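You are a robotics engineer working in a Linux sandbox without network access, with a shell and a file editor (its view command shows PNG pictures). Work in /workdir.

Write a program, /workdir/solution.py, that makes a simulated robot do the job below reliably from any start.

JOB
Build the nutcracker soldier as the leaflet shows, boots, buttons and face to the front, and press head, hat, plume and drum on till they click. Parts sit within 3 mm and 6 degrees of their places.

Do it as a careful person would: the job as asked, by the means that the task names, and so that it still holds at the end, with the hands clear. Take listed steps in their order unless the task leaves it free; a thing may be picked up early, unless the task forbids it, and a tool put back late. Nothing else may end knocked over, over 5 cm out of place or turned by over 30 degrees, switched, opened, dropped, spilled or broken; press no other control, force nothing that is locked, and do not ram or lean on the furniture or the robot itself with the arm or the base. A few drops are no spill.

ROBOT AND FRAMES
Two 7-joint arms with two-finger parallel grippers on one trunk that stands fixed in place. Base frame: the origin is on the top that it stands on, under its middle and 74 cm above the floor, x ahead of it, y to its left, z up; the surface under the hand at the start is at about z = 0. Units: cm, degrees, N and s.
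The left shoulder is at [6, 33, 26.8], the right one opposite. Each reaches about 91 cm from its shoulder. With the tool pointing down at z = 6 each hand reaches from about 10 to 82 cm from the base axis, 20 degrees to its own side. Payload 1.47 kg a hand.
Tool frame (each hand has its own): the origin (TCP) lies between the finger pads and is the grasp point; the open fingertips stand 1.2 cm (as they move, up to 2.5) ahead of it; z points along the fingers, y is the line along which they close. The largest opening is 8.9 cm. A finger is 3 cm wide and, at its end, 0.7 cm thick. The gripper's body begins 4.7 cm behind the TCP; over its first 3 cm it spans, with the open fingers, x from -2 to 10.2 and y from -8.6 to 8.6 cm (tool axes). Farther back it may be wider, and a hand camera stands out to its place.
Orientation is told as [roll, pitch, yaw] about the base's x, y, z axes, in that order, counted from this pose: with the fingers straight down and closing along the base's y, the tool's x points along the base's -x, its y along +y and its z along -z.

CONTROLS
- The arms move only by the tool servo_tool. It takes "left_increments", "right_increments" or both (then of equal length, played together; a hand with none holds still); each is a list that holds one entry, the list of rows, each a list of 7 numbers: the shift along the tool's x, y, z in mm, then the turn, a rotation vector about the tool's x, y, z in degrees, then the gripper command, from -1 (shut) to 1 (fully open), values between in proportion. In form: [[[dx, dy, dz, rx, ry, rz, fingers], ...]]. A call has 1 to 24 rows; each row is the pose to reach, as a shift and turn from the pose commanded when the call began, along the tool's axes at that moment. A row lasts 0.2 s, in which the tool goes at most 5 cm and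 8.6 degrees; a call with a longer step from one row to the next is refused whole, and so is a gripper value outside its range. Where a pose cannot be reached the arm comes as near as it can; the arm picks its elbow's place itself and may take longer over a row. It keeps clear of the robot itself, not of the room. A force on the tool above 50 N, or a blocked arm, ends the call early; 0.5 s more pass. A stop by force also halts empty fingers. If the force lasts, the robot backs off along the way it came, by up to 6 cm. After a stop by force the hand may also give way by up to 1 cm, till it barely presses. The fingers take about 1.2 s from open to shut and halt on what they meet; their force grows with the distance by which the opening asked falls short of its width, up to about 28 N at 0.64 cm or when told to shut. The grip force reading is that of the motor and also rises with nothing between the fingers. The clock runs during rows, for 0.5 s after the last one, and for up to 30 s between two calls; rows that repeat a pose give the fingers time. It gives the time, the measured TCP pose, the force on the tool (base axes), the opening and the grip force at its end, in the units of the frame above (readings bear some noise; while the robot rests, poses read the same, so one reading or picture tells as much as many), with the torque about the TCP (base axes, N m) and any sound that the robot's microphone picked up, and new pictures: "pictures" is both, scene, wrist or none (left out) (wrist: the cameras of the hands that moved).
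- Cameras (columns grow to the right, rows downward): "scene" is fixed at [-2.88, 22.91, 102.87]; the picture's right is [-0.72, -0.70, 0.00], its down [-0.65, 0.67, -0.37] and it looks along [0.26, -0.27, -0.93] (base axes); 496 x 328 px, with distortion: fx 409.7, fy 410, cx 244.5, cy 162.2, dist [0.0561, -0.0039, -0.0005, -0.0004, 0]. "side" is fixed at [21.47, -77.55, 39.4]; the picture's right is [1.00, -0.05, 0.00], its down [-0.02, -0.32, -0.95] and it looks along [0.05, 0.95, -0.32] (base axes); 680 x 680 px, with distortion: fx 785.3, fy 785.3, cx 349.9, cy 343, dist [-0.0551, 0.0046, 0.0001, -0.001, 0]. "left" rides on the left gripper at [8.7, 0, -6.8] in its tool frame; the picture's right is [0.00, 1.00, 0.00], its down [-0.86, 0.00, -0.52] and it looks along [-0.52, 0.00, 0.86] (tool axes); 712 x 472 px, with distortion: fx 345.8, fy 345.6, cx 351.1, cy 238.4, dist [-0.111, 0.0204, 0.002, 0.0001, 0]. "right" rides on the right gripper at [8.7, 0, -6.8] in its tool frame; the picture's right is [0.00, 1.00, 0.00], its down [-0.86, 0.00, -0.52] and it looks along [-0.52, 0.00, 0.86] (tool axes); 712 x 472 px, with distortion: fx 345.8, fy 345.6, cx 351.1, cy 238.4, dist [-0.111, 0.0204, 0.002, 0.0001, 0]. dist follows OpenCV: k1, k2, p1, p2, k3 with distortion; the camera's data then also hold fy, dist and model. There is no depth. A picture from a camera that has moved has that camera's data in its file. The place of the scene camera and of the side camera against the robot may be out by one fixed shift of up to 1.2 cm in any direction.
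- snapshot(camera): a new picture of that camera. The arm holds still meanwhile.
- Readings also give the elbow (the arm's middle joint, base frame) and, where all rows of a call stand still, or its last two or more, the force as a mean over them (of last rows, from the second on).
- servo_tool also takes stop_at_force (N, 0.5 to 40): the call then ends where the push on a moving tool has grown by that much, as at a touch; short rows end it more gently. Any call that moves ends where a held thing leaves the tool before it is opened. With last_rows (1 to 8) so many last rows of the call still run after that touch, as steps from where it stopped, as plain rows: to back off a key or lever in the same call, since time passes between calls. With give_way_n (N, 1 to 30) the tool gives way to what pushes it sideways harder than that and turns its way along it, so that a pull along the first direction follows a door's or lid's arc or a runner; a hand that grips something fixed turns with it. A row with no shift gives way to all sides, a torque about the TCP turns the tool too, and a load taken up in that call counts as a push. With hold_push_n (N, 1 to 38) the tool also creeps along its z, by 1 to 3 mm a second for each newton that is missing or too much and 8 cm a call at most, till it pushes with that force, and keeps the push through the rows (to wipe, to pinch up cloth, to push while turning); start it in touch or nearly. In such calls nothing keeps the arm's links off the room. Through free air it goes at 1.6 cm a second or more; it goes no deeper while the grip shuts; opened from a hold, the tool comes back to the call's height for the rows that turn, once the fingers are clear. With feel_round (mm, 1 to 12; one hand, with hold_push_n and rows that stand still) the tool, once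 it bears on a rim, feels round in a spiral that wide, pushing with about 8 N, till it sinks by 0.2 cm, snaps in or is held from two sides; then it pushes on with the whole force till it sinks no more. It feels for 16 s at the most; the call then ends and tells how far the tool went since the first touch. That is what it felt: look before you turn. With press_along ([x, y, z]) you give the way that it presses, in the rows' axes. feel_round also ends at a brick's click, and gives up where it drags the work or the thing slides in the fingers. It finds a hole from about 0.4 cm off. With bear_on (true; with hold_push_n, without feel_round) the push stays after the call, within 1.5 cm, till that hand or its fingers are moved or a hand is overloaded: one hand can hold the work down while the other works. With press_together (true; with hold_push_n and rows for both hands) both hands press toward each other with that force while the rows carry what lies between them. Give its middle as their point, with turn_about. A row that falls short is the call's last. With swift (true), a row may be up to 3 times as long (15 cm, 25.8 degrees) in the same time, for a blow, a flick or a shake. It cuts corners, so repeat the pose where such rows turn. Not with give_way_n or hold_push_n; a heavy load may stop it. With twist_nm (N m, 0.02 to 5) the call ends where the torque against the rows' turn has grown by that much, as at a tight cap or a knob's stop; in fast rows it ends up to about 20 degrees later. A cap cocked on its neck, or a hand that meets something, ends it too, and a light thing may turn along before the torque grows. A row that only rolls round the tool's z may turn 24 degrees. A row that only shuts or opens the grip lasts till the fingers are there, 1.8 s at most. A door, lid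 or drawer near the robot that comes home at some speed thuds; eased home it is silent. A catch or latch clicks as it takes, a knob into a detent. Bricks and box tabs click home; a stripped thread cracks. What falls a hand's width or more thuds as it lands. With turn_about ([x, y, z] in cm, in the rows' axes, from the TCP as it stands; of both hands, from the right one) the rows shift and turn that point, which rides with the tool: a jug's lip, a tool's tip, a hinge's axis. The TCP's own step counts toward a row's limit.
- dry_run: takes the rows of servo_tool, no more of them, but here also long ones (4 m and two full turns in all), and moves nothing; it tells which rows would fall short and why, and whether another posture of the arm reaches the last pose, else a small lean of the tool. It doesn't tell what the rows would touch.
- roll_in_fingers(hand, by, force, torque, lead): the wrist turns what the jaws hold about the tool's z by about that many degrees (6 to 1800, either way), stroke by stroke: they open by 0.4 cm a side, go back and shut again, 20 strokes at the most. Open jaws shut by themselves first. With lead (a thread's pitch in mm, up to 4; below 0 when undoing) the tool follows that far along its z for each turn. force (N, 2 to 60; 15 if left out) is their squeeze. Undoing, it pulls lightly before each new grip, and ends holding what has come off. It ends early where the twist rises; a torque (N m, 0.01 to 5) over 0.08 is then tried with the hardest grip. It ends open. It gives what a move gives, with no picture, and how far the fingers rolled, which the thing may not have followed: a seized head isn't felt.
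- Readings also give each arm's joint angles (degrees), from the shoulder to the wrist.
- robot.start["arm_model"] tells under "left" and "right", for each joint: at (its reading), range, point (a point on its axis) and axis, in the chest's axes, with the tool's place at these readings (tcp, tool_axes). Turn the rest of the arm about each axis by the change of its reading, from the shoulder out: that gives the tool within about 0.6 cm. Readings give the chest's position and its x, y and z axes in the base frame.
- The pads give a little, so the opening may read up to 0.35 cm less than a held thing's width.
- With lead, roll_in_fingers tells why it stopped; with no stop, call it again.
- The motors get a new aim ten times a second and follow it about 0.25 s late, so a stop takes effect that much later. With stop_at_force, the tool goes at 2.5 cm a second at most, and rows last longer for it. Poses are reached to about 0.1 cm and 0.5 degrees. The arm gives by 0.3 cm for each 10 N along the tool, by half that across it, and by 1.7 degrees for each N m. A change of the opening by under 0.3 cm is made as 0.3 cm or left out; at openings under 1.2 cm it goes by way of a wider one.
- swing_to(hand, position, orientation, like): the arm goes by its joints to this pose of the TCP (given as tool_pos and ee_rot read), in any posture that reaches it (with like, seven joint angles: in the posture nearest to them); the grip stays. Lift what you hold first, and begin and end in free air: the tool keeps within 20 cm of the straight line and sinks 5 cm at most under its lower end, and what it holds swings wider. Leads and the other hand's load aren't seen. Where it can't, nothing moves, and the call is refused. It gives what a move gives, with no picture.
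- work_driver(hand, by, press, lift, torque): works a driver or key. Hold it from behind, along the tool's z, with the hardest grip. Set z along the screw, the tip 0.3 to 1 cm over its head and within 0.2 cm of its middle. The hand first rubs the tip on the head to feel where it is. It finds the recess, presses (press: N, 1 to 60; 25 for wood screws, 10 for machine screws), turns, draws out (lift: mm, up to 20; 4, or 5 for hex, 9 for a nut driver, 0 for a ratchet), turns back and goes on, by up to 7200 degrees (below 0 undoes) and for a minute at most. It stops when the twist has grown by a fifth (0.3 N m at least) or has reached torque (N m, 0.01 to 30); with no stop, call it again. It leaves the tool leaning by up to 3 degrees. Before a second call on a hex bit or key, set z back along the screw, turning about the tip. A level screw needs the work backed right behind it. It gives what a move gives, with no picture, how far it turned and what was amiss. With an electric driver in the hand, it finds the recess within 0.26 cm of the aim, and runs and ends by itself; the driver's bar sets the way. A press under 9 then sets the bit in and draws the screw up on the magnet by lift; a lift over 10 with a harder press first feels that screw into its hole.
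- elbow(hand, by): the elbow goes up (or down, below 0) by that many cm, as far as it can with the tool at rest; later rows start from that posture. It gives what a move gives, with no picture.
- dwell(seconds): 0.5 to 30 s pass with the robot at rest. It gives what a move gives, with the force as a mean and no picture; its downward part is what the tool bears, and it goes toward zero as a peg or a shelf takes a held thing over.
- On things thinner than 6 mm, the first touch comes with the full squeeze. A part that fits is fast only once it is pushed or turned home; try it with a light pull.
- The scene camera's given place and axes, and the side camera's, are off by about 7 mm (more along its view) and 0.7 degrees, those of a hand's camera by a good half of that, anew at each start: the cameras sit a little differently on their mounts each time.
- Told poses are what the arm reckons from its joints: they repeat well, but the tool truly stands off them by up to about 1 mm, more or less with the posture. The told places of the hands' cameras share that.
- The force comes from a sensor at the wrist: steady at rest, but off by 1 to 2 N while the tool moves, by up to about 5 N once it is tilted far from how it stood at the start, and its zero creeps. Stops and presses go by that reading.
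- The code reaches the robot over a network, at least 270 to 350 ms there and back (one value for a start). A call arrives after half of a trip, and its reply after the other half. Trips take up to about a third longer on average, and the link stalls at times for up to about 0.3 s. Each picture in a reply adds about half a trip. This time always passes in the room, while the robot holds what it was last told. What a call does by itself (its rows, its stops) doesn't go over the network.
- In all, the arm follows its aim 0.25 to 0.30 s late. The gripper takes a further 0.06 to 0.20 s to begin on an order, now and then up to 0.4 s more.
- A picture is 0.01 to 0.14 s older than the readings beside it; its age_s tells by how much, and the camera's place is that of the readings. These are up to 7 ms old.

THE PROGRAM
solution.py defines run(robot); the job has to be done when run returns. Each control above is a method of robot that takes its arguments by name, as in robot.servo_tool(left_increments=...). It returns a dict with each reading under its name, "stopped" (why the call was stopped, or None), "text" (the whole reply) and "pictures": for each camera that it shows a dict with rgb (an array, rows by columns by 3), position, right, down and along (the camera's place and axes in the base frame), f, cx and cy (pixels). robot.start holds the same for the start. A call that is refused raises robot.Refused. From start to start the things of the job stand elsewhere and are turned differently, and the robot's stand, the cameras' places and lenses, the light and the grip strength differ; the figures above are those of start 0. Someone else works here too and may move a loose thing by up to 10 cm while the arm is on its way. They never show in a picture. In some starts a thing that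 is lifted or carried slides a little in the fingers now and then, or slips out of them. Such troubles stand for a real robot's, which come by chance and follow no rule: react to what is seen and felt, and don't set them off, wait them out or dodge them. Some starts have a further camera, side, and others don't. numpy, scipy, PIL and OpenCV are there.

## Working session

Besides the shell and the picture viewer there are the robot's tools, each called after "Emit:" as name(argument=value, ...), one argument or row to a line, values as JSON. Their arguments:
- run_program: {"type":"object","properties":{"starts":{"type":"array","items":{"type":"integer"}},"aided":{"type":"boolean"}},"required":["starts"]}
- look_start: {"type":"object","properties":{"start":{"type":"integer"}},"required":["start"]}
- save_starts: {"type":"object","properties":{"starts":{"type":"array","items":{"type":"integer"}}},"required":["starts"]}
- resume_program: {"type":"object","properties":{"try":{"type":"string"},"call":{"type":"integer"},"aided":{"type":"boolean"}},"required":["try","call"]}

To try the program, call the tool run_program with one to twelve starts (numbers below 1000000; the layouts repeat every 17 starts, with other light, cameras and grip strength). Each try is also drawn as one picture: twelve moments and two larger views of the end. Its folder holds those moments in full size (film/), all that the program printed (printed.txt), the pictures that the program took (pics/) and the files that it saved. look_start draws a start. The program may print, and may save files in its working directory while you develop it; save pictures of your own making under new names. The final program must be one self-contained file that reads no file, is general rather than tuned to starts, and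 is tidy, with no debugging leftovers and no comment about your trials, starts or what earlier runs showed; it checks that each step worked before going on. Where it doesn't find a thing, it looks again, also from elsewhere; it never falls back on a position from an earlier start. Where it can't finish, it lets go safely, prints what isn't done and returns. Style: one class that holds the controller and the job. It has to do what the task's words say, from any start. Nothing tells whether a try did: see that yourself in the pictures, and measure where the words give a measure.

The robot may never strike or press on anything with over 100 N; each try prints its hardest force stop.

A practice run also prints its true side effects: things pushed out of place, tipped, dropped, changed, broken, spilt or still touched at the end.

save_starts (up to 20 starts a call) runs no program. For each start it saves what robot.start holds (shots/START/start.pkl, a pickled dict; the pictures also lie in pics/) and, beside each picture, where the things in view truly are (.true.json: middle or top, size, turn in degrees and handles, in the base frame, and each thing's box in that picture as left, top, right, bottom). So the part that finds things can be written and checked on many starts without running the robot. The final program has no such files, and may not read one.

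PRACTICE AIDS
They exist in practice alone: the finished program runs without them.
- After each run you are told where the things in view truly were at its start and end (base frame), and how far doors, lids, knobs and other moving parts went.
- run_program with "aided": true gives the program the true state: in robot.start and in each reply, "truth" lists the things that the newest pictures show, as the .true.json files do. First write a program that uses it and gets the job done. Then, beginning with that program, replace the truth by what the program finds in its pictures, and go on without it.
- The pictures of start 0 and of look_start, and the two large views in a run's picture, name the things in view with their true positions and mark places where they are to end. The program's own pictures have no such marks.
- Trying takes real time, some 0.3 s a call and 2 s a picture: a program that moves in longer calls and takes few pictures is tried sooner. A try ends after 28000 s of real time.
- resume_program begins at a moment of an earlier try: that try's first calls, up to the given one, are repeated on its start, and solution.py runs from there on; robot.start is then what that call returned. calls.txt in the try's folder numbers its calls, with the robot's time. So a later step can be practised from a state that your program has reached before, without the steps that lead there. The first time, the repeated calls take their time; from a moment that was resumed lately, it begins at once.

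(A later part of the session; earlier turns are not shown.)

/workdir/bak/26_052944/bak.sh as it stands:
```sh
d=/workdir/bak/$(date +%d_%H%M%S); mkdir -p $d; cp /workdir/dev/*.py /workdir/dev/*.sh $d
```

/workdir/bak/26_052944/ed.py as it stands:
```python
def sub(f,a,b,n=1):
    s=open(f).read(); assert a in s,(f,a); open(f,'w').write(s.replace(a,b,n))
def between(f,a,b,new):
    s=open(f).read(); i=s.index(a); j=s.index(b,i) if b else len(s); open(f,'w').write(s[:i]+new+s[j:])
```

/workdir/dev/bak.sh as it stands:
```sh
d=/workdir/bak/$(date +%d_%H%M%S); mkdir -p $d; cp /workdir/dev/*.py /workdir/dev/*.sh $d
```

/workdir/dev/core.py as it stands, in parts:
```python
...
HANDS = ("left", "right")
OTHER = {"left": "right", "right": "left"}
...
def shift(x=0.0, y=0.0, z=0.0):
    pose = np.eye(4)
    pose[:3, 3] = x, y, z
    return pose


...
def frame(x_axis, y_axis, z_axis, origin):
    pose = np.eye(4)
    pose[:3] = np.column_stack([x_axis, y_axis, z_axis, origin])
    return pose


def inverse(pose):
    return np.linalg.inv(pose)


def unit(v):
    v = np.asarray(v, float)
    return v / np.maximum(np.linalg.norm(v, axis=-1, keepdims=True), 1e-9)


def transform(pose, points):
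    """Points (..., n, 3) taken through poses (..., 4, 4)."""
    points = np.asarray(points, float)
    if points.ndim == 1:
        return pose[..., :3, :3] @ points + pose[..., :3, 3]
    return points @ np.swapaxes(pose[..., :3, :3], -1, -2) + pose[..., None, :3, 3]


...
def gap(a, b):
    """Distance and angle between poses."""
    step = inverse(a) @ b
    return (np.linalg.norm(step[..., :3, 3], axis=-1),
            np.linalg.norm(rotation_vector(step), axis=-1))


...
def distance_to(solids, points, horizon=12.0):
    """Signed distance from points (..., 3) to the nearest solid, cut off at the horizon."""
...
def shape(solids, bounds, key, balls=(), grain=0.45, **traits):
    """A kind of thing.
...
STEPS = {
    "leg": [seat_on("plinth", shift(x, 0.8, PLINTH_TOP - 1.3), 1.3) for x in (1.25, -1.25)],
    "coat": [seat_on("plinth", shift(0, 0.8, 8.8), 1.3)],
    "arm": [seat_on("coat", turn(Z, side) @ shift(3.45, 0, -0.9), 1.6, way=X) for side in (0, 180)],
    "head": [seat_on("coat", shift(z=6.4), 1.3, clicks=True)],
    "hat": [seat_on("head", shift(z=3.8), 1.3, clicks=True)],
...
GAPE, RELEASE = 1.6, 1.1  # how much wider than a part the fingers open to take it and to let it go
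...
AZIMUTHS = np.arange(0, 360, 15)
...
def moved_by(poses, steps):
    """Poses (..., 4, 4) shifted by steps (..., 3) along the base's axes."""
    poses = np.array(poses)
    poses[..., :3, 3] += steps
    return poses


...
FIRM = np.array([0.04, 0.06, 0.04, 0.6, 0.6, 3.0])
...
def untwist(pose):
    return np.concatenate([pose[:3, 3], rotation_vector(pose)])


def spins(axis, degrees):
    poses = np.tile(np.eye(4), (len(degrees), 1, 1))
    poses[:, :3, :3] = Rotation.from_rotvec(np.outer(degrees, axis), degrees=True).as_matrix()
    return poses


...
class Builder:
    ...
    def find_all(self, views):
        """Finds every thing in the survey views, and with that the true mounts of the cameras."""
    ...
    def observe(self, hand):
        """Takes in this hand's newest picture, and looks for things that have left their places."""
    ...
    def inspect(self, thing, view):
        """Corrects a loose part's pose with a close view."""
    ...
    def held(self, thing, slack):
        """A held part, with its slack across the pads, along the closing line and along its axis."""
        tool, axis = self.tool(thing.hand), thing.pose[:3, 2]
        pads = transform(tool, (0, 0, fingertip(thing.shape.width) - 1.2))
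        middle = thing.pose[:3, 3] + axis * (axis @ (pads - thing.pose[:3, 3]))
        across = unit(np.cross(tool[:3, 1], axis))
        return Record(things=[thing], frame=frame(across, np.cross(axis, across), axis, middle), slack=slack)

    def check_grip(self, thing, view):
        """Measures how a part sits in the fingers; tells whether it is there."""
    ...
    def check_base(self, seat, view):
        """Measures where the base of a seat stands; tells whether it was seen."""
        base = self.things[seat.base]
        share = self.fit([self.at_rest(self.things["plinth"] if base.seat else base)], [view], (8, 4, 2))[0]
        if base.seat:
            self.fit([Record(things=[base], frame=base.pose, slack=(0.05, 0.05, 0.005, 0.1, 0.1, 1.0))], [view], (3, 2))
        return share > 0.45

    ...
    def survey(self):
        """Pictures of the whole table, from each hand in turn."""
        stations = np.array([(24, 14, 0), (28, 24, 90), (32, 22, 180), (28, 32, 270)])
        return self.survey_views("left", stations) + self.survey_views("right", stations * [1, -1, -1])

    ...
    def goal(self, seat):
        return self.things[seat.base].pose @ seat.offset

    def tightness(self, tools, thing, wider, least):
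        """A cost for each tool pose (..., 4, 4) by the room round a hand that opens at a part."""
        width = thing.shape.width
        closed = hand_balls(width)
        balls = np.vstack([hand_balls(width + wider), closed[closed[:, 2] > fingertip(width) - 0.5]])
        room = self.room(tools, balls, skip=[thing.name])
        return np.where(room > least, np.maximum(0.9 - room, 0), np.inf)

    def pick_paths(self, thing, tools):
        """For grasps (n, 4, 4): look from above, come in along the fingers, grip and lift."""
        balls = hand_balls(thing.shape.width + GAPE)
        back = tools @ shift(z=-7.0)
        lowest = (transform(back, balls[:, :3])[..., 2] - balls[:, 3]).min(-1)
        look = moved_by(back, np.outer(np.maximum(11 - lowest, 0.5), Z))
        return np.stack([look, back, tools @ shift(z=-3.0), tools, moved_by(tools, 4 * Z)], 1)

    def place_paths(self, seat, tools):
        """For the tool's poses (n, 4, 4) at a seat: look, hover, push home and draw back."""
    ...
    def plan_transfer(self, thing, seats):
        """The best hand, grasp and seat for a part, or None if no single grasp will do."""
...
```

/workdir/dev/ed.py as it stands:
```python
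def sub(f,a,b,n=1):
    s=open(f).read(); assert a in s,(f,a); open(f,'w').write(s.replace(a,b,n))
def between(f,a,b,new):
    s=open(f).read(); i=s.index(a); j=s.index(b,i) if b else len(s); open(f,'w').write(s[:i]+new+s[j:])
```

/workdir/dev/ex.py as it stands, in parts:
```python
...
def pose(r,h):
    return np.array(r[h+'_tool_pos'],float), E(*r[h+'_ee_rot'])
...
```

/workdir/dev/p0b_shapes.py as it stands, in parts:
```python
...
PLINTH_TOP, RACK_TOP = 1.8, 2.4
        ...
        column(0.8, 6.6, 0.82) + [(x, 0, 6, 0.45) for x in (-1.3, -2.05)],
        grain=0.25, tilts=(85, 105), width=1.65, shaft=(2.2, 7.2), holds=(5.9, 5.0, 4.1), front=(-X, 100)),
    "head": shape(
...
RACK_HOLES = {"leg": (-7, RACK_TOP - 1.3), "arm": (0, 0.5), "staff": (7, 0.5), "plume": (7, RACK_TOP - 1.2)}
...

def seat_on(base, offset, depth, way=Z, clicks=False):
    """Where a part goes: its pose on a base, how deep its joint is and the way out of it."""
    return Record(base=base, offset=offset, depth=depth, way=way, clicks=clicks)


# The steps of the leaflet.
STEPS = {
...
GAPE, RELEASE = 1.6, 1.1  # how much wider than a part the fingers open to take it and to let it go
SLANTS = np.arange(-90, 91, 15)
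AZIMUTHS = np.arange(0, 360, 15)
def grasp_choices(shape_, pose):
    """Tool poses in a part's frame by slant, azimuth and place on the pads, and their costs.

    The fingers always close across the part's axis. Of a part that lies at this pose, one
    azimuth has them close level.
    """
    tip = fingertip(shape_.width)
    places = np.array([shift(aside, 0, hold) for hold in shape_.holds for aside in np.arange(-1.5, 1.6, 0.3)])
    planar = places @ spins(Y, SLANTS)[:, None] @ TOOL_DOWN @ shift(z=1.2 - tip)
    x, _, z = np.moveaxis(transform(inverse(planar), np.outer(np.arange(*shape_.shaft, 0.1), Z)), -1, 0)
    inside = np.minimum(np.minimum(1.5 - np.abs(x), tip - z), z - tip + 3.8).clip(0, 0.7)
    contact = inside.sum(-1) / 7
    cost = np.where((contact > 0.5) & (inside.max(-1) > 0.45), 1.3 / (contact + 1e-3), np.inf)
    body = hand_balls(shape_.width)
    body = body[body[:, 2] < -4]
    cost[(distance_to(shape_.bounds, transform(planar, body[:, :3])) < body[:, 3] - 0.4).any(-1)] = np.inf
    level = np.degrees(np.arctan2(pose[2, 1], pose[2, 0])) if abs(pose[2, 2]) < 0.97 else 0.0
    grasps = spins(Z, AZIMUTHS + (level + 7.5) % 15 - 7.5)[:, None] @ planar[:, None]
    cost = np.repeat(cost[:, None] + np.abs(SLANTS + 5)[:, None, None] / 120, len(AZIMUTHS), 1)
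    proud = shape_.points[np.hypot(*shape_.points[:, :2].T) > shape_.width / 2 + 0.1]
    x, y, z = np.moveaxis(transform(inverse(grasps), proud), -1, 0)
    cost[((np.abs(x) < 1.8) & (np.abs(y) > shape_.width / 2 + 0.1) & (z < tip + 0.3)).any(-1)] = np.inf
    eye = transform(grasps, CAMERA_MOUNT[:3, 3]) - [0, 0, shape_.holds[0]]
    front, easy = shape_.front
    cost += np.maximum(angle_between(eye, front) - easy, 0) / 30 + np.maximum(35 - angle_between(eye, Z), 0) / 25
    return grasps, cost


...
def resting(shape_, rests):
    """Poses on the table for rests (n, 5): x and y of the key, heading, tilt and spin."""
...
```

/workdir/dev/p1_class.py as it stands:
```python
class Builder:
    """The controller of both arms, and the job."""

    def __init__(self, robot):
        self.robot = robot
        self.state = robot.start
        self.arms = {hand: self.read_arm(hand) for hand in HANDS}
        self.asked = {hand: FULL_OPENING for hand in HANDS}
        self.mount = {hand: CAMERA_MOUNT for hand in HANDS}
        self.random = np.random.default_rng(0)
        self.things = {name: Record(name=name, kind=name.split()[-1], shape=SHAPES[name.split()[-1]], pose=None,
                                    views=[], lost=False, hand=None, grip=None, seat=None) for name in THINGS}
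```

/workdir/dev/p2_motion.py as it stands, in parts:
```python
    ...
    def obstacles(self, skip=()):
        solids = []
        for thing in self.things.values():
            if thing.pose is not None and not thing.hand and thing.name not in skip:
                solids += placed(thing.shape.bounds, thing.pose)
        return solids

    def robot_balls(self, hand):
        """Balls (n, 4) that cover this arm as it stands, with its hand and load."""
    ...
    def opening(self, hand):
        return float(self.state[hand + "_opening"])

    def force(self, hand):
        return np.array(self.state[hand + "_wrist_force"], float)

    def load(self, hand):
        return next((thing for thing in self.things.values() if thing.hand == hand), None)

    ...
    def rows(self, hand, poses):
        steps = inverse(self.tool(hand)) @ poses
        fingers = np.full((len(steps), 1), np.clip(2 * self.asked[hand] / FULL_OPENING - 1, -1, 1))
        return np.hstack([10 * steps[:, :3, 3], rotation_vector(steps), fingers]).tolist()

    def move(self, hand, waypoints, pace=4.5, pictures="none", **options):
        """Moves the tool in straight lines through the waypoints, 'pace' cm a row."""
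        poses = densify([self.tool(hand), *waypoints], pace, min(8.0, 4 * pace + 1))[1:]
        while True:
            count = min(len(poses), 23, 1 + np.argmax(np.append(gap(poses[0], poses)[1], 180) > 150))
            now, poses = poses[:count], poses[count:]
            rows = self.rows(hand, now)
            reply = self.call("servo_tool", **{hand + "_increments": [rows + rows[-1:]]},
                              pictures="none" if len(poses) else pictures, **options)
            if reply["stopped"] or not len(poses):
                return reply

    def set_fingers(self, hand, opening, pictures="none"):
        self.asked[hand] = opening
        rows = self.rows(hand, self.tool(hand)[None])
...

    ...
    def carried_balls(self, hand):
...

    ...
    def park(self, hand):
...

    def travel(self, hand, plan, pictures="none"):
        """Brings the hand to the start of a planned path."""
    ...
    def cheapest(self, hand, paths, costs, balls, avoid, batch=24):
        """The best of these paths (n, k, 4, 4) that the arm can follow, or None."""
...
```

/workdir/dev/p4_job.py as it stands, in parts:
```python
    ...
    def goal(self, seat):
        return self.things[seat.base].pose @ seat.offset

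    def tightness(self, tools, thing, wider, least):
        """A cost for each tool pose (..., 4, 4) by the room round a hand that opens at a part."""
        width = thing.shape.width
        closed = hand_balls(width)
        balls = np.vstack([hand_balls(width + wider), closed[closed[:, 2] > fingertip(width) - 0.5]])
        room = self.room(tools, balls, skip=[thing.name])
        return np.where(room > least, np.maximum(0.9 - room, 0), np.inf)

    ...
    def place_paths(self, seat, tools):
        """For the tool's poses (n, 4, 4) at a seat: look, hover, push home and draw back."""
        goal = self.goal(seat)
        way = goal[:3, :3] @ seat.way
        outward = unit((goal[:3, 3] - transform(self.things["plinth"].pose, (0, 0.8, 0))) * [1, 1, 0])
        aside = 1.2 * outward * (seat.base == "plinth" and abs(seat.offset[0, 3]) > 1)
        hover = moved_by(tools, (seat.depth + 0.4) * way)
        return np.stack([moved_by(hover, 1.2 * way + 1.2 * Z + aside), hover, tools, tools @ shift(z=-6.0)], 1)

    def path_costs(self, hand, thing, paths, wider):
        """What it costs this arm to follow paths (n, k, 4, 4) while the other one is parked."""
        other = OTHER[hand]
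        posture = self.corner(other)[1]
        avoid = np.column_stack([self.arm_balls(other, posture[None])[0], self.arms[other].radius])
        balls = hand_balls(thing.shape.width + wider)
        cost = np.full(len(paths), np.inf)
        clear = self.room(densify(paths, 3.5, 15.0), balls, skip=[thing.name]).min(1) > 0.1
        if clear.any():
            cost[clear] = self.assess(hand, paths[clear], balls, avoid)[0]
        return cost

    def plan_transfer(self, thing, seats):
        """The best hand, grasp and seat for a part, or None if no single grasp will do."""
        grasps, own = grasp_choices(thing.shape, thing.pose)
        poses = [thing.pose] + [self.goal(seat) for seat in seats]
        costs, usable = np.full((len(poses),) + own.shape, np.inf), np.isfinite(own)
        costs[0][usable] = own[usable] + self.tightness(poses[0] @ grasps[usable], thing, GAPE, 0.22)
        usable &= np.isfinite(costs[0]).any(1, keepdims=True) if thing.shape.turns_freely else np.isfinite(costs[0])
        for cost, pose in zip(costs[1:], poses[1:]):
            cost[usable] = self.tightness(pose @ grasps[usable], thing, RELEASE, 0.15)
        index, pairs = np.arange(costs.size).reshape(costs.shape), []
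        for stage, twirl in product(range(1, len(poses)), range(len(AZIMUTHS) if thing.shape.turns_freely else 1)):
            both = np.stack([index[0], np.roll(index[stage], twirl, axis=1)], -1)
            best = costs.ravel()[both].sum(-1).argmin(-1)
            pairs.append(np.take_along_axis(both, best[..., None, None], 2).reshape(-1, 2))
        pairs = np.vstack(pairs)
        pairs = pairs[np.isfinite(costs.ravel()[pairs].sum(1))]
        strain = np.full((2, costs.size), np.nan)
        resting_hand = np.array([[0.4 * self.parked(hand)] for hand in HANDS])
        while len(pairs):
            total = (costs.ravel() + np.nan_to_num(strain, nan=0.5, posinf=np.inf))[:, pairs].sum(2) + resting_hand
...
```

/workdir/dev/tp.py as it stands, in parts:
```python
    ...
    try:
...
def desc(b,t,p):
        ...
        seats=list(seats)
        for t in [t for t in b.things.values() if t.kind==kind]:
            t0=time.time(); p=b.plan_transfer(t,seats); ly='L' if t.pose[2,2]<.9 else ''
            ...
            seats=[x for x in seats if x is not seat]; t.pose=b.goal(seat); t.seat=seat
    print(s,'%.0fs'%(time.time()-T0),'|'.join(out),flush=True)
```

View /workdir/start0/pics/000_scene.png

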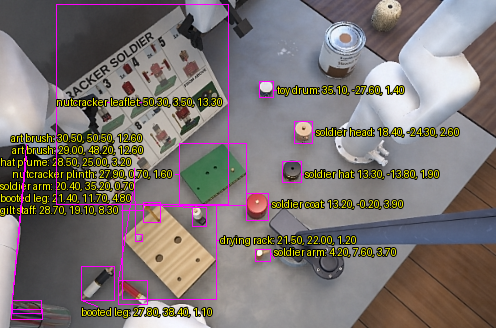

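```bash
cd /workdir/dev; export OMP_NUM_THREADS=1 OPENBLAS_NUM_THREADS=1; cat tr.py; cat survey.py; cat truth.py; python -c "
import pickle,numpy as np
s=pickle.load(open('/workdir/shots/0/start.pkl','rb'))
np.set_printoptions(precision=2,suppress=True,linewidth=200)
for h in ('left','right'):
  m=s['arm_model'][h]
  for k in m: print(h,k,np.array(m[k]).tolist())
"
```

```text
from tp import *
np.set_printoptions(precision=1,suppress=True,linewidth=200)
def reasons(b,hand,t,path,wider):
    other=OTHER[hand]; avoid=np.column_stack([b.arm_balls(other,b.corner(other)[1][None])[0],b.arms[other].radius]); balls=hand_balls(t.shape.width+wider)
    print(' ',hand,'room',b.room(path,balls,skip=[t.name]),'w/arm',b.room(path,balls,skip=[t.name],avoid=avoid))
    for inward in (0,.6):
        ab=b.overhead(path[:1],balls,inward); print('   climb',b.room(densify([path[0],ab[0]],3,12),balls,avoid=avoid).min().round(1),end='')
    print()
    arm=b.arms[hand]
    for P in (path[np.argmin(path[:,2,3])],path[0],ab[0]):
      J=b.postures(hand,P[None])[0]; J,miss=b.solve_arm(hand,np.repeat(P[None],5,0),J,3); c=b.arm_balls(hand,J); outer,rad=c[:,arm.link>1],arm.radius[arm.link>1]
      ends=transform(P,[(0,0,0),(0,0,-9),(9.5,0,-8),(0,0,-17),(0,0,-25)]); fold=(np.linalg.norm(ends[None,:,None]-c[:,None,arm.link<2],axis=-1)-[[9],[12],[9.5],[11],[11]]).min((1,2))
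      print('    ',P[:3,3],'miss',miss,'slack',np.minimum(J-arm.limits[0],arm.limits[1]-J).min(1).round(),'obs',(np.minimum(distance_to(b.obstacles()+STAND,outer),outer[...,2])-rad).min(1),'oth',(b.room_beside(outer,avoid)-rad).min(1),'fold',fold)
if __name__=='__main__':
  for a in sys.argv[1:]:
    s,name,sl,az=a.split(':'); b=world(s); t=b.things[name.replace('_',' ')]; G,own=grasp_choices(t.shape,t.pose); i,j=list(SLANTS).index(int(sl)),list(AZIMUTHS).index(int(az))
    k=(own[i,j]+b.tightness(t.pose@G[i,j],t,GAPE,.1)).argmin(); print(a)
    for h in HANDS: reasons(b,h,t,b.pick_paths(t,(t.pose@G[i,j,k])[None])[0],GAPE)
  for h in HANDS: print(b.arm_balls(h,b.corner(h)[1][None])[0][:8].round().tolist())
from tour import *
def run(robot):
    b=Dev(robot); T=robot.start['truth']; b.tag='up'
    try:
        for h in HANDS:
            P=b.tool(h); b.move(h,[shift(z=max(37-P[2,3],0.1))@P])
        b.park('right')
        for h,sg in (('left',1),('right',-1)):
            b.park(OTHER[h]); b.tag='survey'
            for x,y,yaw in ((24,14,0),(28,24,90),(32,22,180),(28,32,270)):
                P=shift(x,y*sg,36)@turn(Z,yaw*sg)@TOOL_DOWN
                pl=b.cheapest(h,P[None,None],np.zeros(1),b.carried_balls(h),b.robot_balls(OTHER[h]))
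                ok=pl and b.travel(h,pl,'wrist')
                if not ok: print('fail',h,yaw)
        print('survey clock',b.state['clock'])
        if not any('rack' in t['name'] for t in T): T=T+[dict(name='drying rack',centre=[36.5,27,1.2],size=[12,20,2.4],yaw=-90,tilt=0)]
        allT=[t for _,r in b.log for t in r.get('truth',[])]; T=list({(t['name'],round(t['centre'][0]/2),round(t['centre'][1]/2)):t for t in allT}.values())
        b.things=things_from_truth(T); c=[t for t in b.things.values() if 'plinth' in t.name][0].c
        b.tag='plinth'
        for h,sg in (('right',-1),('left',1)):
            b.park(OTHER[h])
            for az in (-40,-140):
                P,g=b.viewpoints(h,c,sg*az+np.array([0,-20,20]),[50,60],[18,22]); balls=b.carried_balls(h)
                cost=abs(g[:,0]-sg*az)/20+(g[:,1]-50)/10+(g[:,2]-18)/3; cost[b.room(P,balls)<1]=np.inf
                pl=b.cheapest(h,P[:,None],cost,balls,b.robot_balls(OTHER[h]))
                if not(pl and b.travel(h,pl,'wrist')): print('fail',h,az)
        b.climb(h,b.robot_balls(OTHER[h]))
        print('clock',b.state['clock'],'real',round(time.time()-b.t0))
    finally:
        pickle.dump(b.log,open('log.pkl','wb'))
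import json,glob
def truth(s):
    out={}
    for f in sorted(glob.glob(f'/workdir/shots/{s}/pics/*.true.json')):
        for t in json.load(open(f))['things']:
            out[(t['name'],tuple(t['centre']))]=t
    return sorted(out.values(),key=lambda t:t['name'])
if __name__=='__main__':
    for s in range(17):
        print('---',s)
        for t in truth(s):
            print('  ',t['name'],t['centre'],t['size'],t['yaw'],t['tilt'],t['foot_top_z'],{k:v for k,v in t.items() if k not in('name','centre','size','yaw','tilt','foot_top_z','box')} or '')
left at [70.77, -30.55, -40.48, 121.46, -19.41, 83.11, -143.11]
left range [[-175.0, 175.0], [-116.0, 118.0], [-175.0, 175.0], [-3.0, 181.0], [-175.0, 175.0], [-95.0, 178.0], [-175.0, 175.0]]
left point [[6.0, 33.0, 0.0], [6.0, 33.0, 0.0], [1.09, 47.06, 25.24], [5.45, 44.94, 27.27], [34.89, 26.07, 30.42], [34.89, 26.07, 30.42], [40.98, 21.51, 20.73]]
left axis [[0.0, 0.0, -1.0], [0.9442, 0.3294, 0.0], [0.1674, -0.4799, -0.8612], [0.5341, 0.7784, -0.3299], [-0.7943, 0.5957, 0.1197], [0.6, 0.8, 0.0], [-0.0002, 0.0001, 1.0]]
left slides [False, False, False, False, False, False, False]
left tcp [40.98, 21.51, 5.75]
left tool_axes [[-1.0, -0.0004, -0.0002], [-0.0004, 1.0, -0.0001], [0.0002, -0.0001, -1.0]]
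right at [66.12, -18.49, -37.22, 121.48, -11.53, 73.74, -146.33]
right range [[-175.0, 175.0], [-116.0, 118.0], [-175.0, 175.0], [-3.0, 181.0], [-175.0, 175.0], [-95.0, 178.0], [-175.0, 175.0]]
right point [[6.0, -33.0, 0.0], [6.0, -33.0, 0.0], [2.24, -41.5, 27.79], [6.75, -39.16, 29.12], [36.76, -21.07, 26.82], [36.76, -21.07, 26.82], [43.09, -16.86, 17.12]]
right axis [[0.0, 0.0, 1.0], [-0.9144, 0.4048, 0.0], [-0.1284, -0.29, 0.9484], [-0.4959, 0.8469, 0.1918], [0.7995, 0.5315, -0.28], [-0.5536, 0.8328, 0.0], [0.0, 0.0, -1.0]]
right slides [False, False, False, False, False, False, False]
right tcp [43.09, -16.86, 2.14]
right tool_axes [[-1.0, 0.001, 0.0], [0.001, 1.0, 0.0], [0.0, 0.0, -1.0]]
```

```bash
cd /workdir/dev; sh bak.sh; cat tour.py | head -40; cat mont.py; cat /workdir/runs/006_start0/calls.txt | head -8; ls /workdir/runs/006_start0; du -sh /workdir/runs; df -h /workdir | tail -1
```

```text
from core import *
import pickle,time,sys
def things_from_truth(T):
    out={}
    for k,t in enumerate(T):
        n=t['name']; c=t['centre']; s=t['size']; P=shift(c[0],c[1],0)@turn(Z,t['yaw'])
        if 'leaflet' in n: hull=[block((-21,21),(0,3),(0,31),at=shift(0,-9.65,0)@turn(X,-30)),block((-21,21),(5,30),(0,25))]
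        elif 'brush' in n: hull=[rod(0,24.5,4.5)]
        elif 'rack' in n or 'plinth' in n: hull=[block((-s[0]/2,s[0]/2),(-s[1]/2,s[1]/2),(0,s[2]))]
        else: hull=[rod(0,t['foot_top_z'][1],max(s[0],s[1],s[2] if t['tilt']>30 else 0)/2)]
        out[n+str(k)]=Record(name=n+str(k),pose=P,hand=None,shape=Record(hull=hull),c=np.array(c))
    return out
class Dev(Builder):
    log=None; tag=''
    def call(s,control,**a):
        if s.log is None: s.log=[('start',s.robot.start)]; s.t0=time.time()
        r=super().call(control,**a); s.log.append((s.tag,r))
        if r.get('stopped'): print('STOP',r['stopped'])
        return r
    def look(s,target,az,el,dist,tag):
        s.tag=tag; best=None; t=time.time()
        for h in HANDS:
            P,g=s.viewpoints(h,target,az+np.array([0,-15,15,-30,30]),el+np.array([0,10,20]),dist+np.array([0,2,4,7]))
            balls=s.carried_balls(h); av=s.robot_balls(OTHER[h])
            cost=abs(g[:,0]-az)/15+(g[:,1]-el)/10+(g[:,2]-dist)/2
            cost[s.room(P,balls)<1]=np.inf
            pl=s.cheapest(h,P[:,None],cost,balls,np.array([[0,0,200,1.]]),batch=12)
            if pl:
                pl.cost+=0 if h==getattr(s,'cur',None) else 1.5
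                if not best or pl.cost<best.cost: best=pl; gg=g[pl.index]
        if not best: print(tag,'no view'); return
        t1=time.time()
        s.cur=best.hand; s.park(OTHER[best.hand])
        ok=s.travel(best.hand,best,'wrist'); print(tag,best.hand,gg,ok,'plan %.1f go %.1f clock %.1f'%(t1-t,time.time()-t1,s.state['clock']),s.joints(best.hand),flush=True)
def run(robot):
    b=Dev(robot); T=robot.start['truth']
    if not any('rack' in t['name'] for t in T): T=T+[dict(name='drying rack',centre=[36.5,27,1.2],size=[12,20,2.4],yaw=-90,tilt=0)]
    if not any('leaflet' in t['name'] for t in T): T=T+[dict(name='leaflet',centre=[62,8,13],size=[12,20,2.4],yaw=-90,tilt=0)]
    b.things=things_from_truth(T); print(time.time())
    try:
import cv2,numpy as np,pickle,sys
def mont(ims,cols,out='/workdir/view/a.png',labels=None,scale=1):
    H=max(i.shape[0] for i in ims); W=max(i.shape[1] for i in ims); rows=-(-len(ims)//cols)
    M=np.zeros((rows*H,cols*W,3),np.uint8)
    for k,i in enumerate(ims):
        i=np.ascontiguousarray(i).copy()
        if labels: cv2.putText(i,str(labels[k]),(4,16),0,.55,(255,255,0),1,cv2.LINE_AA)
        M[k//cols*H:k//cols*H+i.shape[0],k%cols*W:k%cols*W+i.shape[1]]=i
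    if scale!=1: M=cv2.resize(M,None,fx=scale,fy=scale,interpolation=cv2.INTER_AREA if scale<1 else cv2.INTER_CUBIC)
    cv2.imwrite(out,M[...,::-1])
def load(run):
    import glob
    return pickle.load(open(glob.glob(f'/workdir/runs/{run:03d}_*/log.pkl')[0],'rb'))
def pics(log): return [(t,c,p) for t,r in log for c,p in r.get('pictures',{}).items()]
def proj(p,X):
    X=np.asarray(X,float)-p['position']; z=X@p['along']; x=X@p['right']/z; y=X@p['down']/z
    k1,k2,p1,p2,k3=p['dist']; r=x*x+y*y; d=1+r*(k1+r*(k2+r*k3))
    return np.stack([p['f']*(x*d+2*p1*x*y+p2*(r+2*x*x))+p['cx'],p['fy']*(y*d+p1*(r+2*y*y)+2*p2*x*y)+p['cy']],-1)
def rect(p,o,u,v,ur,vr,s=30,grid=1,gamma=.6):
    U,V=np.meshgrid(np.arange(ur[0],ur[1],1/s),np.arange(vr[0],vr[1],1/s))
    X=np.array(o)+U[...,None]*np.array(u)+V[...,None]*np.array(v)
    m=proj(p,X).astype('f4'); im=cv2.remap(p['rgb'],m[...,0],m[...,1],cv2.INTER_CUBIC)
    im=(255*(im/255.)**gamma).astype('u1'); ov=im.copy()
    if grid:
      for a in range(int(np.ceil(ur[0]/grid))*grid,int(ur[1])+1,grid):
        x=int(round((a-ur[0])*s)); cv2.line(ov,(x,0),(x,9999),(0,255,0) if a else (255,0,0),1); cv2.putText(im,str(a),(x+1,30),0,.4,(255,0,0)); cv2.putText(ov,str(a),(x+1,30),0,.4,(255,0,0))
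      for a in range(int(np.ceil(vr[0]/grid))*grid,int(vr[1])+1,grid):
        x=int(round((a-vr[0])*s)); cv2.line(ov,(0,x),(9999,x),(0,255,0) if a else (255,0,0),1); cv2.putText(im,str(a),(1,x-1),0,.4,(255,0,0)); cv2.putText(ov,str(a),(1,x-1),0,.4,(255,0,0))
    return cv2.addWeighted(im,.7,ov,.3,0)
def loadp(name): return pickle.load(open(f'/workdir/runs/{name}/log.pkl','rb'))
1 1.2 s servo_tool
2 2.8 s servo_tool
3 6.3 s swing_to
4 9.9 s swing_to
5 13.1 s swing_to
6 14.4 s servo_tool
7 17.7 s swing_to
8 20.4 s swing_to
calls.txt
film
film.png
log.pkl
mount.pkl
pics
printed.txt
solution.py
479M	/workdir/runs
/dev/vda        252G  2.0G   80G   3% /
```

```bash
cd /workdir/dev; cat > p5_do.py <<'EOF'
    # ----------------------------------------------------------------- taking and placing

    def start_of(self, hand, paths, costs):
        """Goes to the start of the best of these paths, for a picture; gives its index or None."""
        self.park(OTHER[hand])
        plan = self.cheapest(hand, paths, costs, self.carried_balls(hand), self.robot_balls(OTHER[hand]))
        return plan.index if plan and self.travel(hand, plan, "wrist") else None

    def take(self, thing, plan):
        """Grips and lifts a part as planned; tells whether it is in the hand."""
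        hand, width, planned = plan.hand, thing.shape.width, thing.pose
        self.set_fingers(hand, width + GAPE)
        if self.start_of(hand, self.pick_paths(thing, (planned @ plan.grasp)[None]), np.zeros(1)) is None:
            return False
        for stage in (2, 3):
            self.inspect(thing, self.observe(hand))
            distance, angle = gap(planned @ plan.grasp, thing.pose @ plan.grasp)
            if thing.lost or distance > 0.4 or angle > 6:
                self.back_off(hand, 4.0 * (stage - 2))
                return False
            path = self.pick_paths(thing, (thing.pose @ plan.grasp)[None])[0]
            if stage == 2:
                self.move(hand, path[1:3], pace=2.5, pictures="wrist")
        if self.move(hand, path[3:4], pace=0.5, stop_at_force=6)["stopped"]:
            self.back_off(hand, 7.0)
            return False
        self.set_fingers(hand, 0.0)
        if not -0.45 < self.opening(hand) - width < 0.3:
            self.set_fingers(hand, width + GAPE)
            self.back_off(hand, 7.0)
            return False
        grip = inverse(self.tool(hand)) @ thing.pose
        thing.hand, thing.grip, thing.views = hand, grip, []
        thing.grip = self.centred(thing)
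        self.move(hand, [moved_by(self.tool(hand), 4 * Z)], pace=1.0)
        return True

    def centred(self, thing):
        """A part's place in the hand once the fingers have pushed its axis to their middle."""
        group = self.held(thing, FIRM)
        found = inverse(self.tool(thing.hand)) @ group.frame
        axis = unit(found[:3, 2] * [1, 0, 1])
        wanted = frame(np.cross(Y, axis), Y, axis, found[:3, 3] * [1, 0, 1])
        return wanted @ inverse(found) @ thing.grip

    def back_off(self, hand, distance):
        if distance:
            self.move(hand, [self.tool(hand) @ shift(z=-distance)], pace=1.5)

    def put(self, thing, seats):
        hand = thing.hand
        twirls = spins(Z, AZIMUTHS if thing.shape.turns_freely else [0])
        paths, costs = [], []
        for seat in seats:
            tools = self.goal(seat) @ twirls @ inverse(thing.grip)
            paths.append(self.place_paths(seat, tools))
            costs.append(self.tightness(tools, thing, RELEASE, 0.05))
        index = self.start_of(hand, np.concatenate(paths), np.concatenate(costs))
        if index is None:
            return False
        seat, twirl = seats[index // len(twirls)], twirls[index % len(twirls)]

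        def path():
            return self.place_paths(seat, (self.goal(seat) @ twirl @ inverse(thing.grip))[None])[0]

        for k in range(4):
            view = self.observe(hand)
            self.note('grip', self.check_grip(thing, view), 'base', self.check_base(seat, view))
            self.note('miss', untwist(inverse(self.goal(seat) @ twirl) @ thing.pose))
            if k and gap(self.tool(hand), path()[1])[0] < 0.06:
                break
            self.move(hand, path()[1:2], pace=0.6, pictures="wrist")
        way = self.goal(seat)[:3, :3] @ seat.way
        for depth in (0.7, 0.3, -0.08):
            self.move(hand, [moved_by(path()[2], depth * seat.depth * way)], pace=0.15, stop_at_force=5, pictures="wrist")
            self.note('in', untwist(inverse(self.goal(seat) @ twirl) @ thing.pose), self.force(hand), self.state['stopped'])
            if self.state['stopped']:
                break
        if seat.clicks:
            tool = self.tool(hand)
            for push in (10, 18, 26):
                reply = self.call("servo_tool", **{hand + "_increments": [self.rows(hand, self.tool(hand)[None]) * 6]},
                                  hold_push_n=push, press_along=(-way @ tool[:3, :3]).tolist(), pictures="wrist")
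                self.note('press', untwist(inverse(self.goal(seat) @ twirl) @ thing.pose), reply['text'])
                if 'click' in reply['text']:
                    break
        self.set_fingers(hand, thing.shape.width + RELEASE)
        thing.hand, thing.seat, thing.pose = None, seat, self.goal(seat) @ twirl
        self.move(hand, [self.tool(hand) @ shift(z=-6.0)], pace=1.0, pictures="wrist")
        return True

    def look_round(self):
        for hand in HANDS:
            tool = self.tool(hand)
            self.move(hand, [moved_by(tool, max(37 - tool[2, 3], 0.1) * Z)])
        self.find_all(self.survey())

    def build(self):
        for kind, seats in STEPS.items():
            for thing in self.things.values():
                for _ in range(4):
                    if thing.kind != kind or thing.seat:
                        break
                    free = [seat for seat in seats if not any(other.seat is seat for other in self.things.values())]
                    self.checkpoint(thing.name)
                    plan = self.plan_transfer(thing, free)
                    if not plan:
                        self.note('no plan')
                        break
                    if self.take(thing, plan) and not self.put(thing, free):
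                        return
        for hand in HANDS:
            self.park(hand)
EOF
cat > mk.sh <<'EOF'
cd /workdir/dev; cat p0_head.py p0b_shapes.py p1_class.py p2_motion.py p3_vision.py p4_job.py p5_do.py > core.py
EOF
cat > dev.py <<'EOF'
from core import *
import pickle,time,sys,os,glob,traceback,warnings; warnings.simplefilter('ignore')
np.set_printoptions(precision=2,suppress=True,linewidth=220)
ALLSEATS=[s for v in STEPS.values() for s in v]
class Dev(Builder):
    def __init__(s,robot):
        super().__init__(robot); s.log=[('start',robot.start)]; s.tag='survey'; s.n=0; s.out=open('notes.txt','w'); s.t0=time.time()
    def note(s,*a):
        print('%d %.0f'%(s.n,s.state['clock']),s.tag,*a,file=s.out,flush=True)
    def call(s,control,**a):
        s.n+=1
        r=super().call(control,**a); s.log.append((s.tag,dict(r,n=s.n,args=(control,a),belief={k:(t.pose,t.hand) for k,t in s.things.items()},mount=dict(s.mount))))
        if r.get('stopped'): s.note('STOP',r['stopped'])
        return r
    def checkpoint(s,tag):
        s.tag=tag; s.note('---')
        T={k:{a:(v if a!='seat' or v is None else [i for i,x in enumerate(ALLSEATS) if x is v][0]) for a,v in vars(t).items() if a not in('shape','views')} for k,t in s.things.items()}
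        pickle.dump((T,s.mount,s.asked),open('cp%d.pkl'%s.n,'wb'))
    def restore(s,folder,n):
        T,s.mount,s.asked=pickle.load(open(f'{folder}/cp{n}.pkl','rb')); s.n=n
        for k,t in T.items():
            vars(s.things[k]).update(t)
            if t['seat'] is not None: s.things[k].seat=ALLSEATS[t['seat']]
def run(robot,Dev=Dev):
    resumed=robot.start['clock']>0
    if resumed:
        folder,n=open('/workdir/dev/resume.txt').read().split(); folder='/workdir/runs/'+folder; now=robot.start
        b=Dev(Record(start=pickle.load(open(folder+'/start.pkl','rb')))); b.robot=robot; b.state=now; b.restore(folder,int(n)); pickle.dump(b.log[0][1],open('start.pkl','wb'))
    else: b=Dev(robot); pickle.dump(robot.start,open('start.pkl','wb'))
    try:
        if not resumed: b.look_round()
        b.build()
    except Exception: print(traceback.format_exc()[-900:])
    finally:
        pickle.dump(b.log,open('log.pkl','wb')); print('clock %.0f real %.0f'%(b.state['clock'],time.time()-b.t0))
EOF
sh mk.sh; cat > /workdir/solution.py <<'EOF'
import sys
sys.path.insert(0,'/workdir/dev')
from dev import run
EOF
export OMP_NUM_THREADS=1 OPENBLAS_NUM_THREADS=1; python tp.py 1 3 10
```

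```text
1 6s leg l s-30 a180 c0.8|legL NONE|coat l s15 a135 c0.9|arm l s-15 a0 c1.3|arm l s0 a0 c2.2|headL r s-45 a-146 c3.5|hat l s0 a120 c0.9|plume l s0 a-150 c2.5|staff l s-30 a-165 c1.6|drum l s-30 a-90 c1.7
3 5s leg l s-15 a90 c0.7|legL NONE|coat l s15 a60 c0.7|arm l s0 a0 c1.1|arm l s-15 a0 c1.4|headL r s-30 a-145 c3.2|hat l s0 a-90 c0.7|plume l s0 a-45 c2.6|staff l s-45 a-135 c0.9|drum l s-30 a180 c1.6
10 6s leg l s-15 a150 c1.2|legL NONE|coat l s0 a105 c0.8|arm l s15 a0 c3.1|arm l s30 a0 c5.6|headL r s-60 a-131 c4.8|hat l s0 a-165 c0.7|plume l s-15 a-60 c2.8|staff l s-30 a-120 c1.6|drum l s-30 a180 c1.7
```

```bash
cd /workdir/dev; cat > e1.py <<'EOF'
from ed import *
f='p0b_shapes.py'
sub(f,'SLANTS = np.arange(-90, 91, 15)','SLANTS = np.arange(-120, 121, 15)')
sub(f,'np.arange(-1.5, 1.6, 0.3)','np.arange(-1.5, 1.6, 0.15)')
sub(f,'(contact > 0.5) & (inside.max(-1) > 0.45), 1.3 / (contact + 1e-3)','(contact > 0.35) & (inside.max(-1) > 0.38), 1.1 / (contact + 0.05)')
sub(f,'holds=(5.9, 5.0, 4.1)','holds=(5.9, 5.0, 4.1, 3.4)')
between(f,'def seat_on','# The steps of','''def seat_on(base, offset, depth, way=Z, clicks=False, any_spin=False):
    """Where a part goes: its pose on a base, how deep its joint is and the way out of it."""
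    return Record(base=base, offset=offset, depth=depth, way=way, clicks=clicks, any_spin=any_spin)


''')
f='p4_job.py'
sub(f,'''        return self.things[seat.base].pose @ seat.offset
''','''        return self.things[seat.base].pose @ seat.offset if seat.base else seat.offset
''')
sub(f,'''np.where(room > least, np.maximum(0.9 - room, 0), np.inf)''','''np.where(room > least, np.maximum(0.9 - room, 0) + 5 * np.maximum(0.25 - room, 0), np.inf)''')
sub(f,'''        way = goal[:3, :3] @ seat.way
        outward''','''        way = self.way_out(seat)
        outward''')
sub(f,'''    def tightness(''','''    def way_out(self, seat):
        return self.goal(seat)[:3, :3] @ seat.way if seat.base else Z

    def tightness(''')
between(f,'''        costs[0][usable] = own''','''            both = np.stack''','''        costs[0][usable] = own[usable] + self.tightness(poses[0] @ grasps[usable], thing, GAPE, 0.12)
        usable = np.isfinite(costs[0])
        index, pairs, twirls = np.arange(costs.size).reshape(costs.shape), [], []
        for stage, seat in enumerate(seats, 1):
            free = seat.any_spin or (thing.shape.turns_freely and seat.base)
            wanted = np.broadcast_to(usable.any(1, keepdims=True), own.shape) if free else usable
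            costs[stage][wanted] = self.tightness(poses[stage] @ grasps[wanted], thing, RELEASE, 0.12)
            twirls += [(stage, twirl) for twirl in range(len(AZIMUTHS) if free else 1)]
        for stage, twirl in twirls:
''')
sub(f,'.min(1) > 0.1\n','.min(1) > 0.05\n')
s=open(f).read().rstrip('\n')+'''

    def open_spots(self, thing):
        """The freest place of the table on either side of the robot."""
        places = np.stack(np.meshgrid(np.arange(16, 46, 2), np.arange(-24, 37, 2), [2.0]), -1).reshape(-1, 3)
        room = distance_to(self.obstacles([thing.name]) + STAND, places, 15.0) - 0.05 * np.abs(places[:, 0] - 28)
        best = [np.argmax(room - 100 * (side * places[:, 1] < 0)) for side in (1, -1)]
        return [shift(*places[k, :2]) for k in best if room[k] > thing.shape.height / 2 + 2]

    def stands(self, thing):
        """Seats in which a part can stand upright to be gripped anew: the rack, or the table."""
        if thing.kind not in RACK_HOLES:
            return [seat_on(None, spot, 0.3, any_spin=True) for spot in self.open_spots(thing)]
        y, z = RACK_HOLES[thing.kind]
        seats = [seat_on("rack", shift(x, y, z), RACK_TOP - z, any_spin=True) for x in (-3, 3)]
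        mouths = np.array([transform(self.goal(seat), (0, 0, seat.depth + 1)) for seat in seats])
        return [seat for seat, room in zip(seats, distance_to(self.obstacles(["rack"]), mouths)) if room > 2.5]

    def beds(self, thing):
        """Seats in which a part that lies is laid down again in the open, at any heading."""
        middle = transform(thing.pose, (0, 0, thing.shape.height / 2))
        lying = resting(thing.shape, np.array([[0, 0, 0, 90, np.degrees(np.arctan2(*thing.pose[2, :2]))]]))[0]
        return [seat_on(None, spot @ heading @ lying, 0.3)
                for spot in self.open_spots(thing) for heading in spins(Z, np.arange(0, 360, 45))]

    def plan_from(self, thing, pose, seats):
        """What it would cost to take a part from this pose to one of the seats."""
        actual, thing.pose = thing.pose, pose
        plan = self.plan_transfer(thing, seats)
        thing.pose = actual
        return plan.cost if plan else np.inf

    def plan_step(self, thing, seats):
        """The next transfer of a part: to one of its seats, or to where it can be gripped anew."""
        plans = [self.plan_transfer(thing, seats)]
        if plans[0] and plans[0].cost < 5.5:
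            return plans[0]
        stands = self.stands(thing)
        plans.append(self.plan_transfer(thing, stands))
        if plans[1]:
            plans[1].cost += 3.5
        elif not plans[0] and abs(thing.pose[2, 2]) < 0.97:
            for bed in self.beds(thing):
                plans.append(self.plan_transfer(thing, [bed]))
                if plans[-1]:
                    plans[-1].cost += min(self.plan_from(thing, bed.offset, seats),
                                          self.plan_from(thing, bed.offset, stands) + 3.5)
        return min((plan for plan in plans if plan and np.isfinite(plan.cost)),
                   key=lambda plan: plan.cost, default=None)

'''
open(f,'w').write(s.replace('''        middle = transform(thing.pose, (0, 0, thing.shape.height / 2))
        lying =''','''        lying ='''))
f='tp.py'
between(f,'        for t in [t for t in b.things.values() if t.kind==kind]','    print(s,','''        for t in sorted([t for t in b.things.values() if t.kind==kind],key=lambda t:t.pose[2,2]):
            o=kind+('L' if t.pose[2,2]<.9 else '')
            for k in range(3):
                p=b.plan_step(t,seats); o+=' '+desc(b,t,p)
                if not p or any(p.seat is x for x in seats): break
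                o+=' >%s'%(p.seat.base or 'table'); t.pose=b.goal(p.seat)
            out.append(o); seat=p.seat if p else seats[0]
            seats=[x for x in seats if x is not seat]; t.pose=b.goal(seat); t.seat=seat
''')
EOF
python e1.py; sh mk.sh; export OMP_NUM_THREADS=1 OPENBLAS_NUM_THREADS=1; (python tp.py 0 1 3 5 6 8 > o1 2>&1 & python tp.py 9 10 11 12 13 14 > o2 2>&1; wait); cat o1 o2
```

```text
0 92s legL r s-120 a-74 c10.4 >table l s75 a91 c7.0 >rack l s-45 a180 c1.1|leg l s-15 a180 c0.6|coat l s-15 a105 c0.6|armL l s60 a-78 c14.6 >table l s-45 a102 c7.7 >rack r s15 a0 c1.9|arm r s0 a180 c3.2|head l s-30 a15 c2.5|hat l s0 a-105 c1.0|plume l s-15 a-60 c3.1|staff l s-30 a-135 c1.2|drum l s-30 a-45 c1.8
1 26s legL NONE|leg l s-30 a180 c1.0|coat l s15 a135 c0.9|arm l s0 a0 c2.1|arm l s-15 a0 c1.1|headL r s-45 a-146 c3.4|hat l s0 a120 c0.7|plume l s0 a-150 c2.3|staff l s-30 a-165 c1.4|drum l s-30 a-90 c1.5
3 74s legL l s-105 a-89 c5.9 >table l s75 a121 c3.5|leg r s15 a180 c0.8|coat l s15 a60 c0.6|arm l s-15 a0 c1.2|arm l s-15 a0 c1.3|headL r s-30 a-145 c3.0|hat l s0 a-90 c0.6|plume l s0 a150 c2.3|staff l s-30 a-90 c0.8|drum l s-30 a180 c1.4
5 12s legL l s45 a106 c3.8|leg l s0 a-165 c0.6|coat l s15 a105 c0.6|arm r s15 a0 c1.7|arm r s-15 a0 c1.2|head l s0 a45 c0.5|hat l s0 a60 c0.6|plume l s0 a150 c2.2|staff l s-30 a-75 c1.0|drum l s-30 a-15 c1.5
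6 22s legL NONE|leg r s-30 a45 c4.8|coat l s-15 a45 c1.8|arm l s-15 a0 c1.2|arm l s0 a0 c1.6|headL r s60 a65 c8.3|hat l s0 a0 c0.6|plume l s-15 a-60 c2.8|staff r s-30 a-120 c1.6|drum l s-30 a165 c1.3
8 39s legL l s-120 a30 c13.1 >table l s-30 a30 c5.9|legL r s90 a-47 c7.9 >rack l s-15 a180 c0.9|coat l s-15 a105 c0.5|arm l s0 a0 c1.0|arm l s0 a0 c1.9|headL r s-45 a-145 c4.1|hat l s0 a90 c0.6|plume l s0 a150 c2.5|staff l s-30 a-135 c0.9|drum l s-30 a15 c1.4
9 32s legL NONE|leg l s0 a0 c0.4|coat l s0 a105 c0.4|arm l s15 a0 c3.1|arm l s0 a0 c2.1|headL l s-75 a-144 c3.2|hat l s0 a-135 c0.6|plume l s0 a150 c2.4|staff l s-30 a-75 c0.8|drum l s-30 a60 c1.4
10 15s legL l s75 a105 c10.3 >rack l s-45 a180 c1.4|leg l s-15 a165 c1.3|coat l s0 a105 c0.6|arm r s0 a-15 c2.5|arm l s30 a0 c4.9|headL r s-60 a-131 c4.7|hat l s0 a-165 c0.6|plume l s-15 a-60 c2.5|staff l s-30 a-120 c1.2|drum l s-30 a180 c1.6
11 100s legL r s-120 a-90 c6.3 >table r s-45 a-90 c4.0|legL NONE|coat l s0 a120 c0.4|arm l s0 a0 c2.9|arm l s-45 a-15 c6.0 >rack l s15 a0 c2.3|headL l s-60 a-146 c3.2|hat l s0 a-165 c0.6|plume l s0 a150 c2.3|staff l s-30 a-75 c0.9|drum l s-30 a180 c1.6
12 11s legL r s-60 a66 c3.7|leg l s0 a180 c0.4|coat l s0 a120 c0.4|arm l s0 a0 c1.0|arm r s30 a0 c3.6|head l s-15 a60 c0.8|hat l s0 a30 c0.6|plume l s0 a150 c2.4|staff l s-30 a-75 c0.9|drum r s-30 a-150 c1.4
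13 11s legL l s-45 a-164 c2.1|leg l s-15 a180 c0.7|coat l s-15 a75 c0.6|arm r s0 a-15 c2.3|arm l s-15 a0 c1.4|headL l s75 a35 c3.0|hat l s0 a45 c0.6|plume l s0 a150 c2.8|staff l s-30 a-90 c1.4|drum l s-30 a150 c1.3
14 13s legL l s75 a105 c8.3 >rack l s15 a165 c1.4|leg r s-15 a150 c1.6|coat l s0 a60 c0.4|arm l s0 a0 c1.0|arm l s0 a0 c1.9|headL r s-30 a-145 c3.4|hat l s0 a45 c0.6|plume l s0 a-135 c2.3|staff l s-45 a-60 c0.7|drum l s-30 a30 c1.4
```

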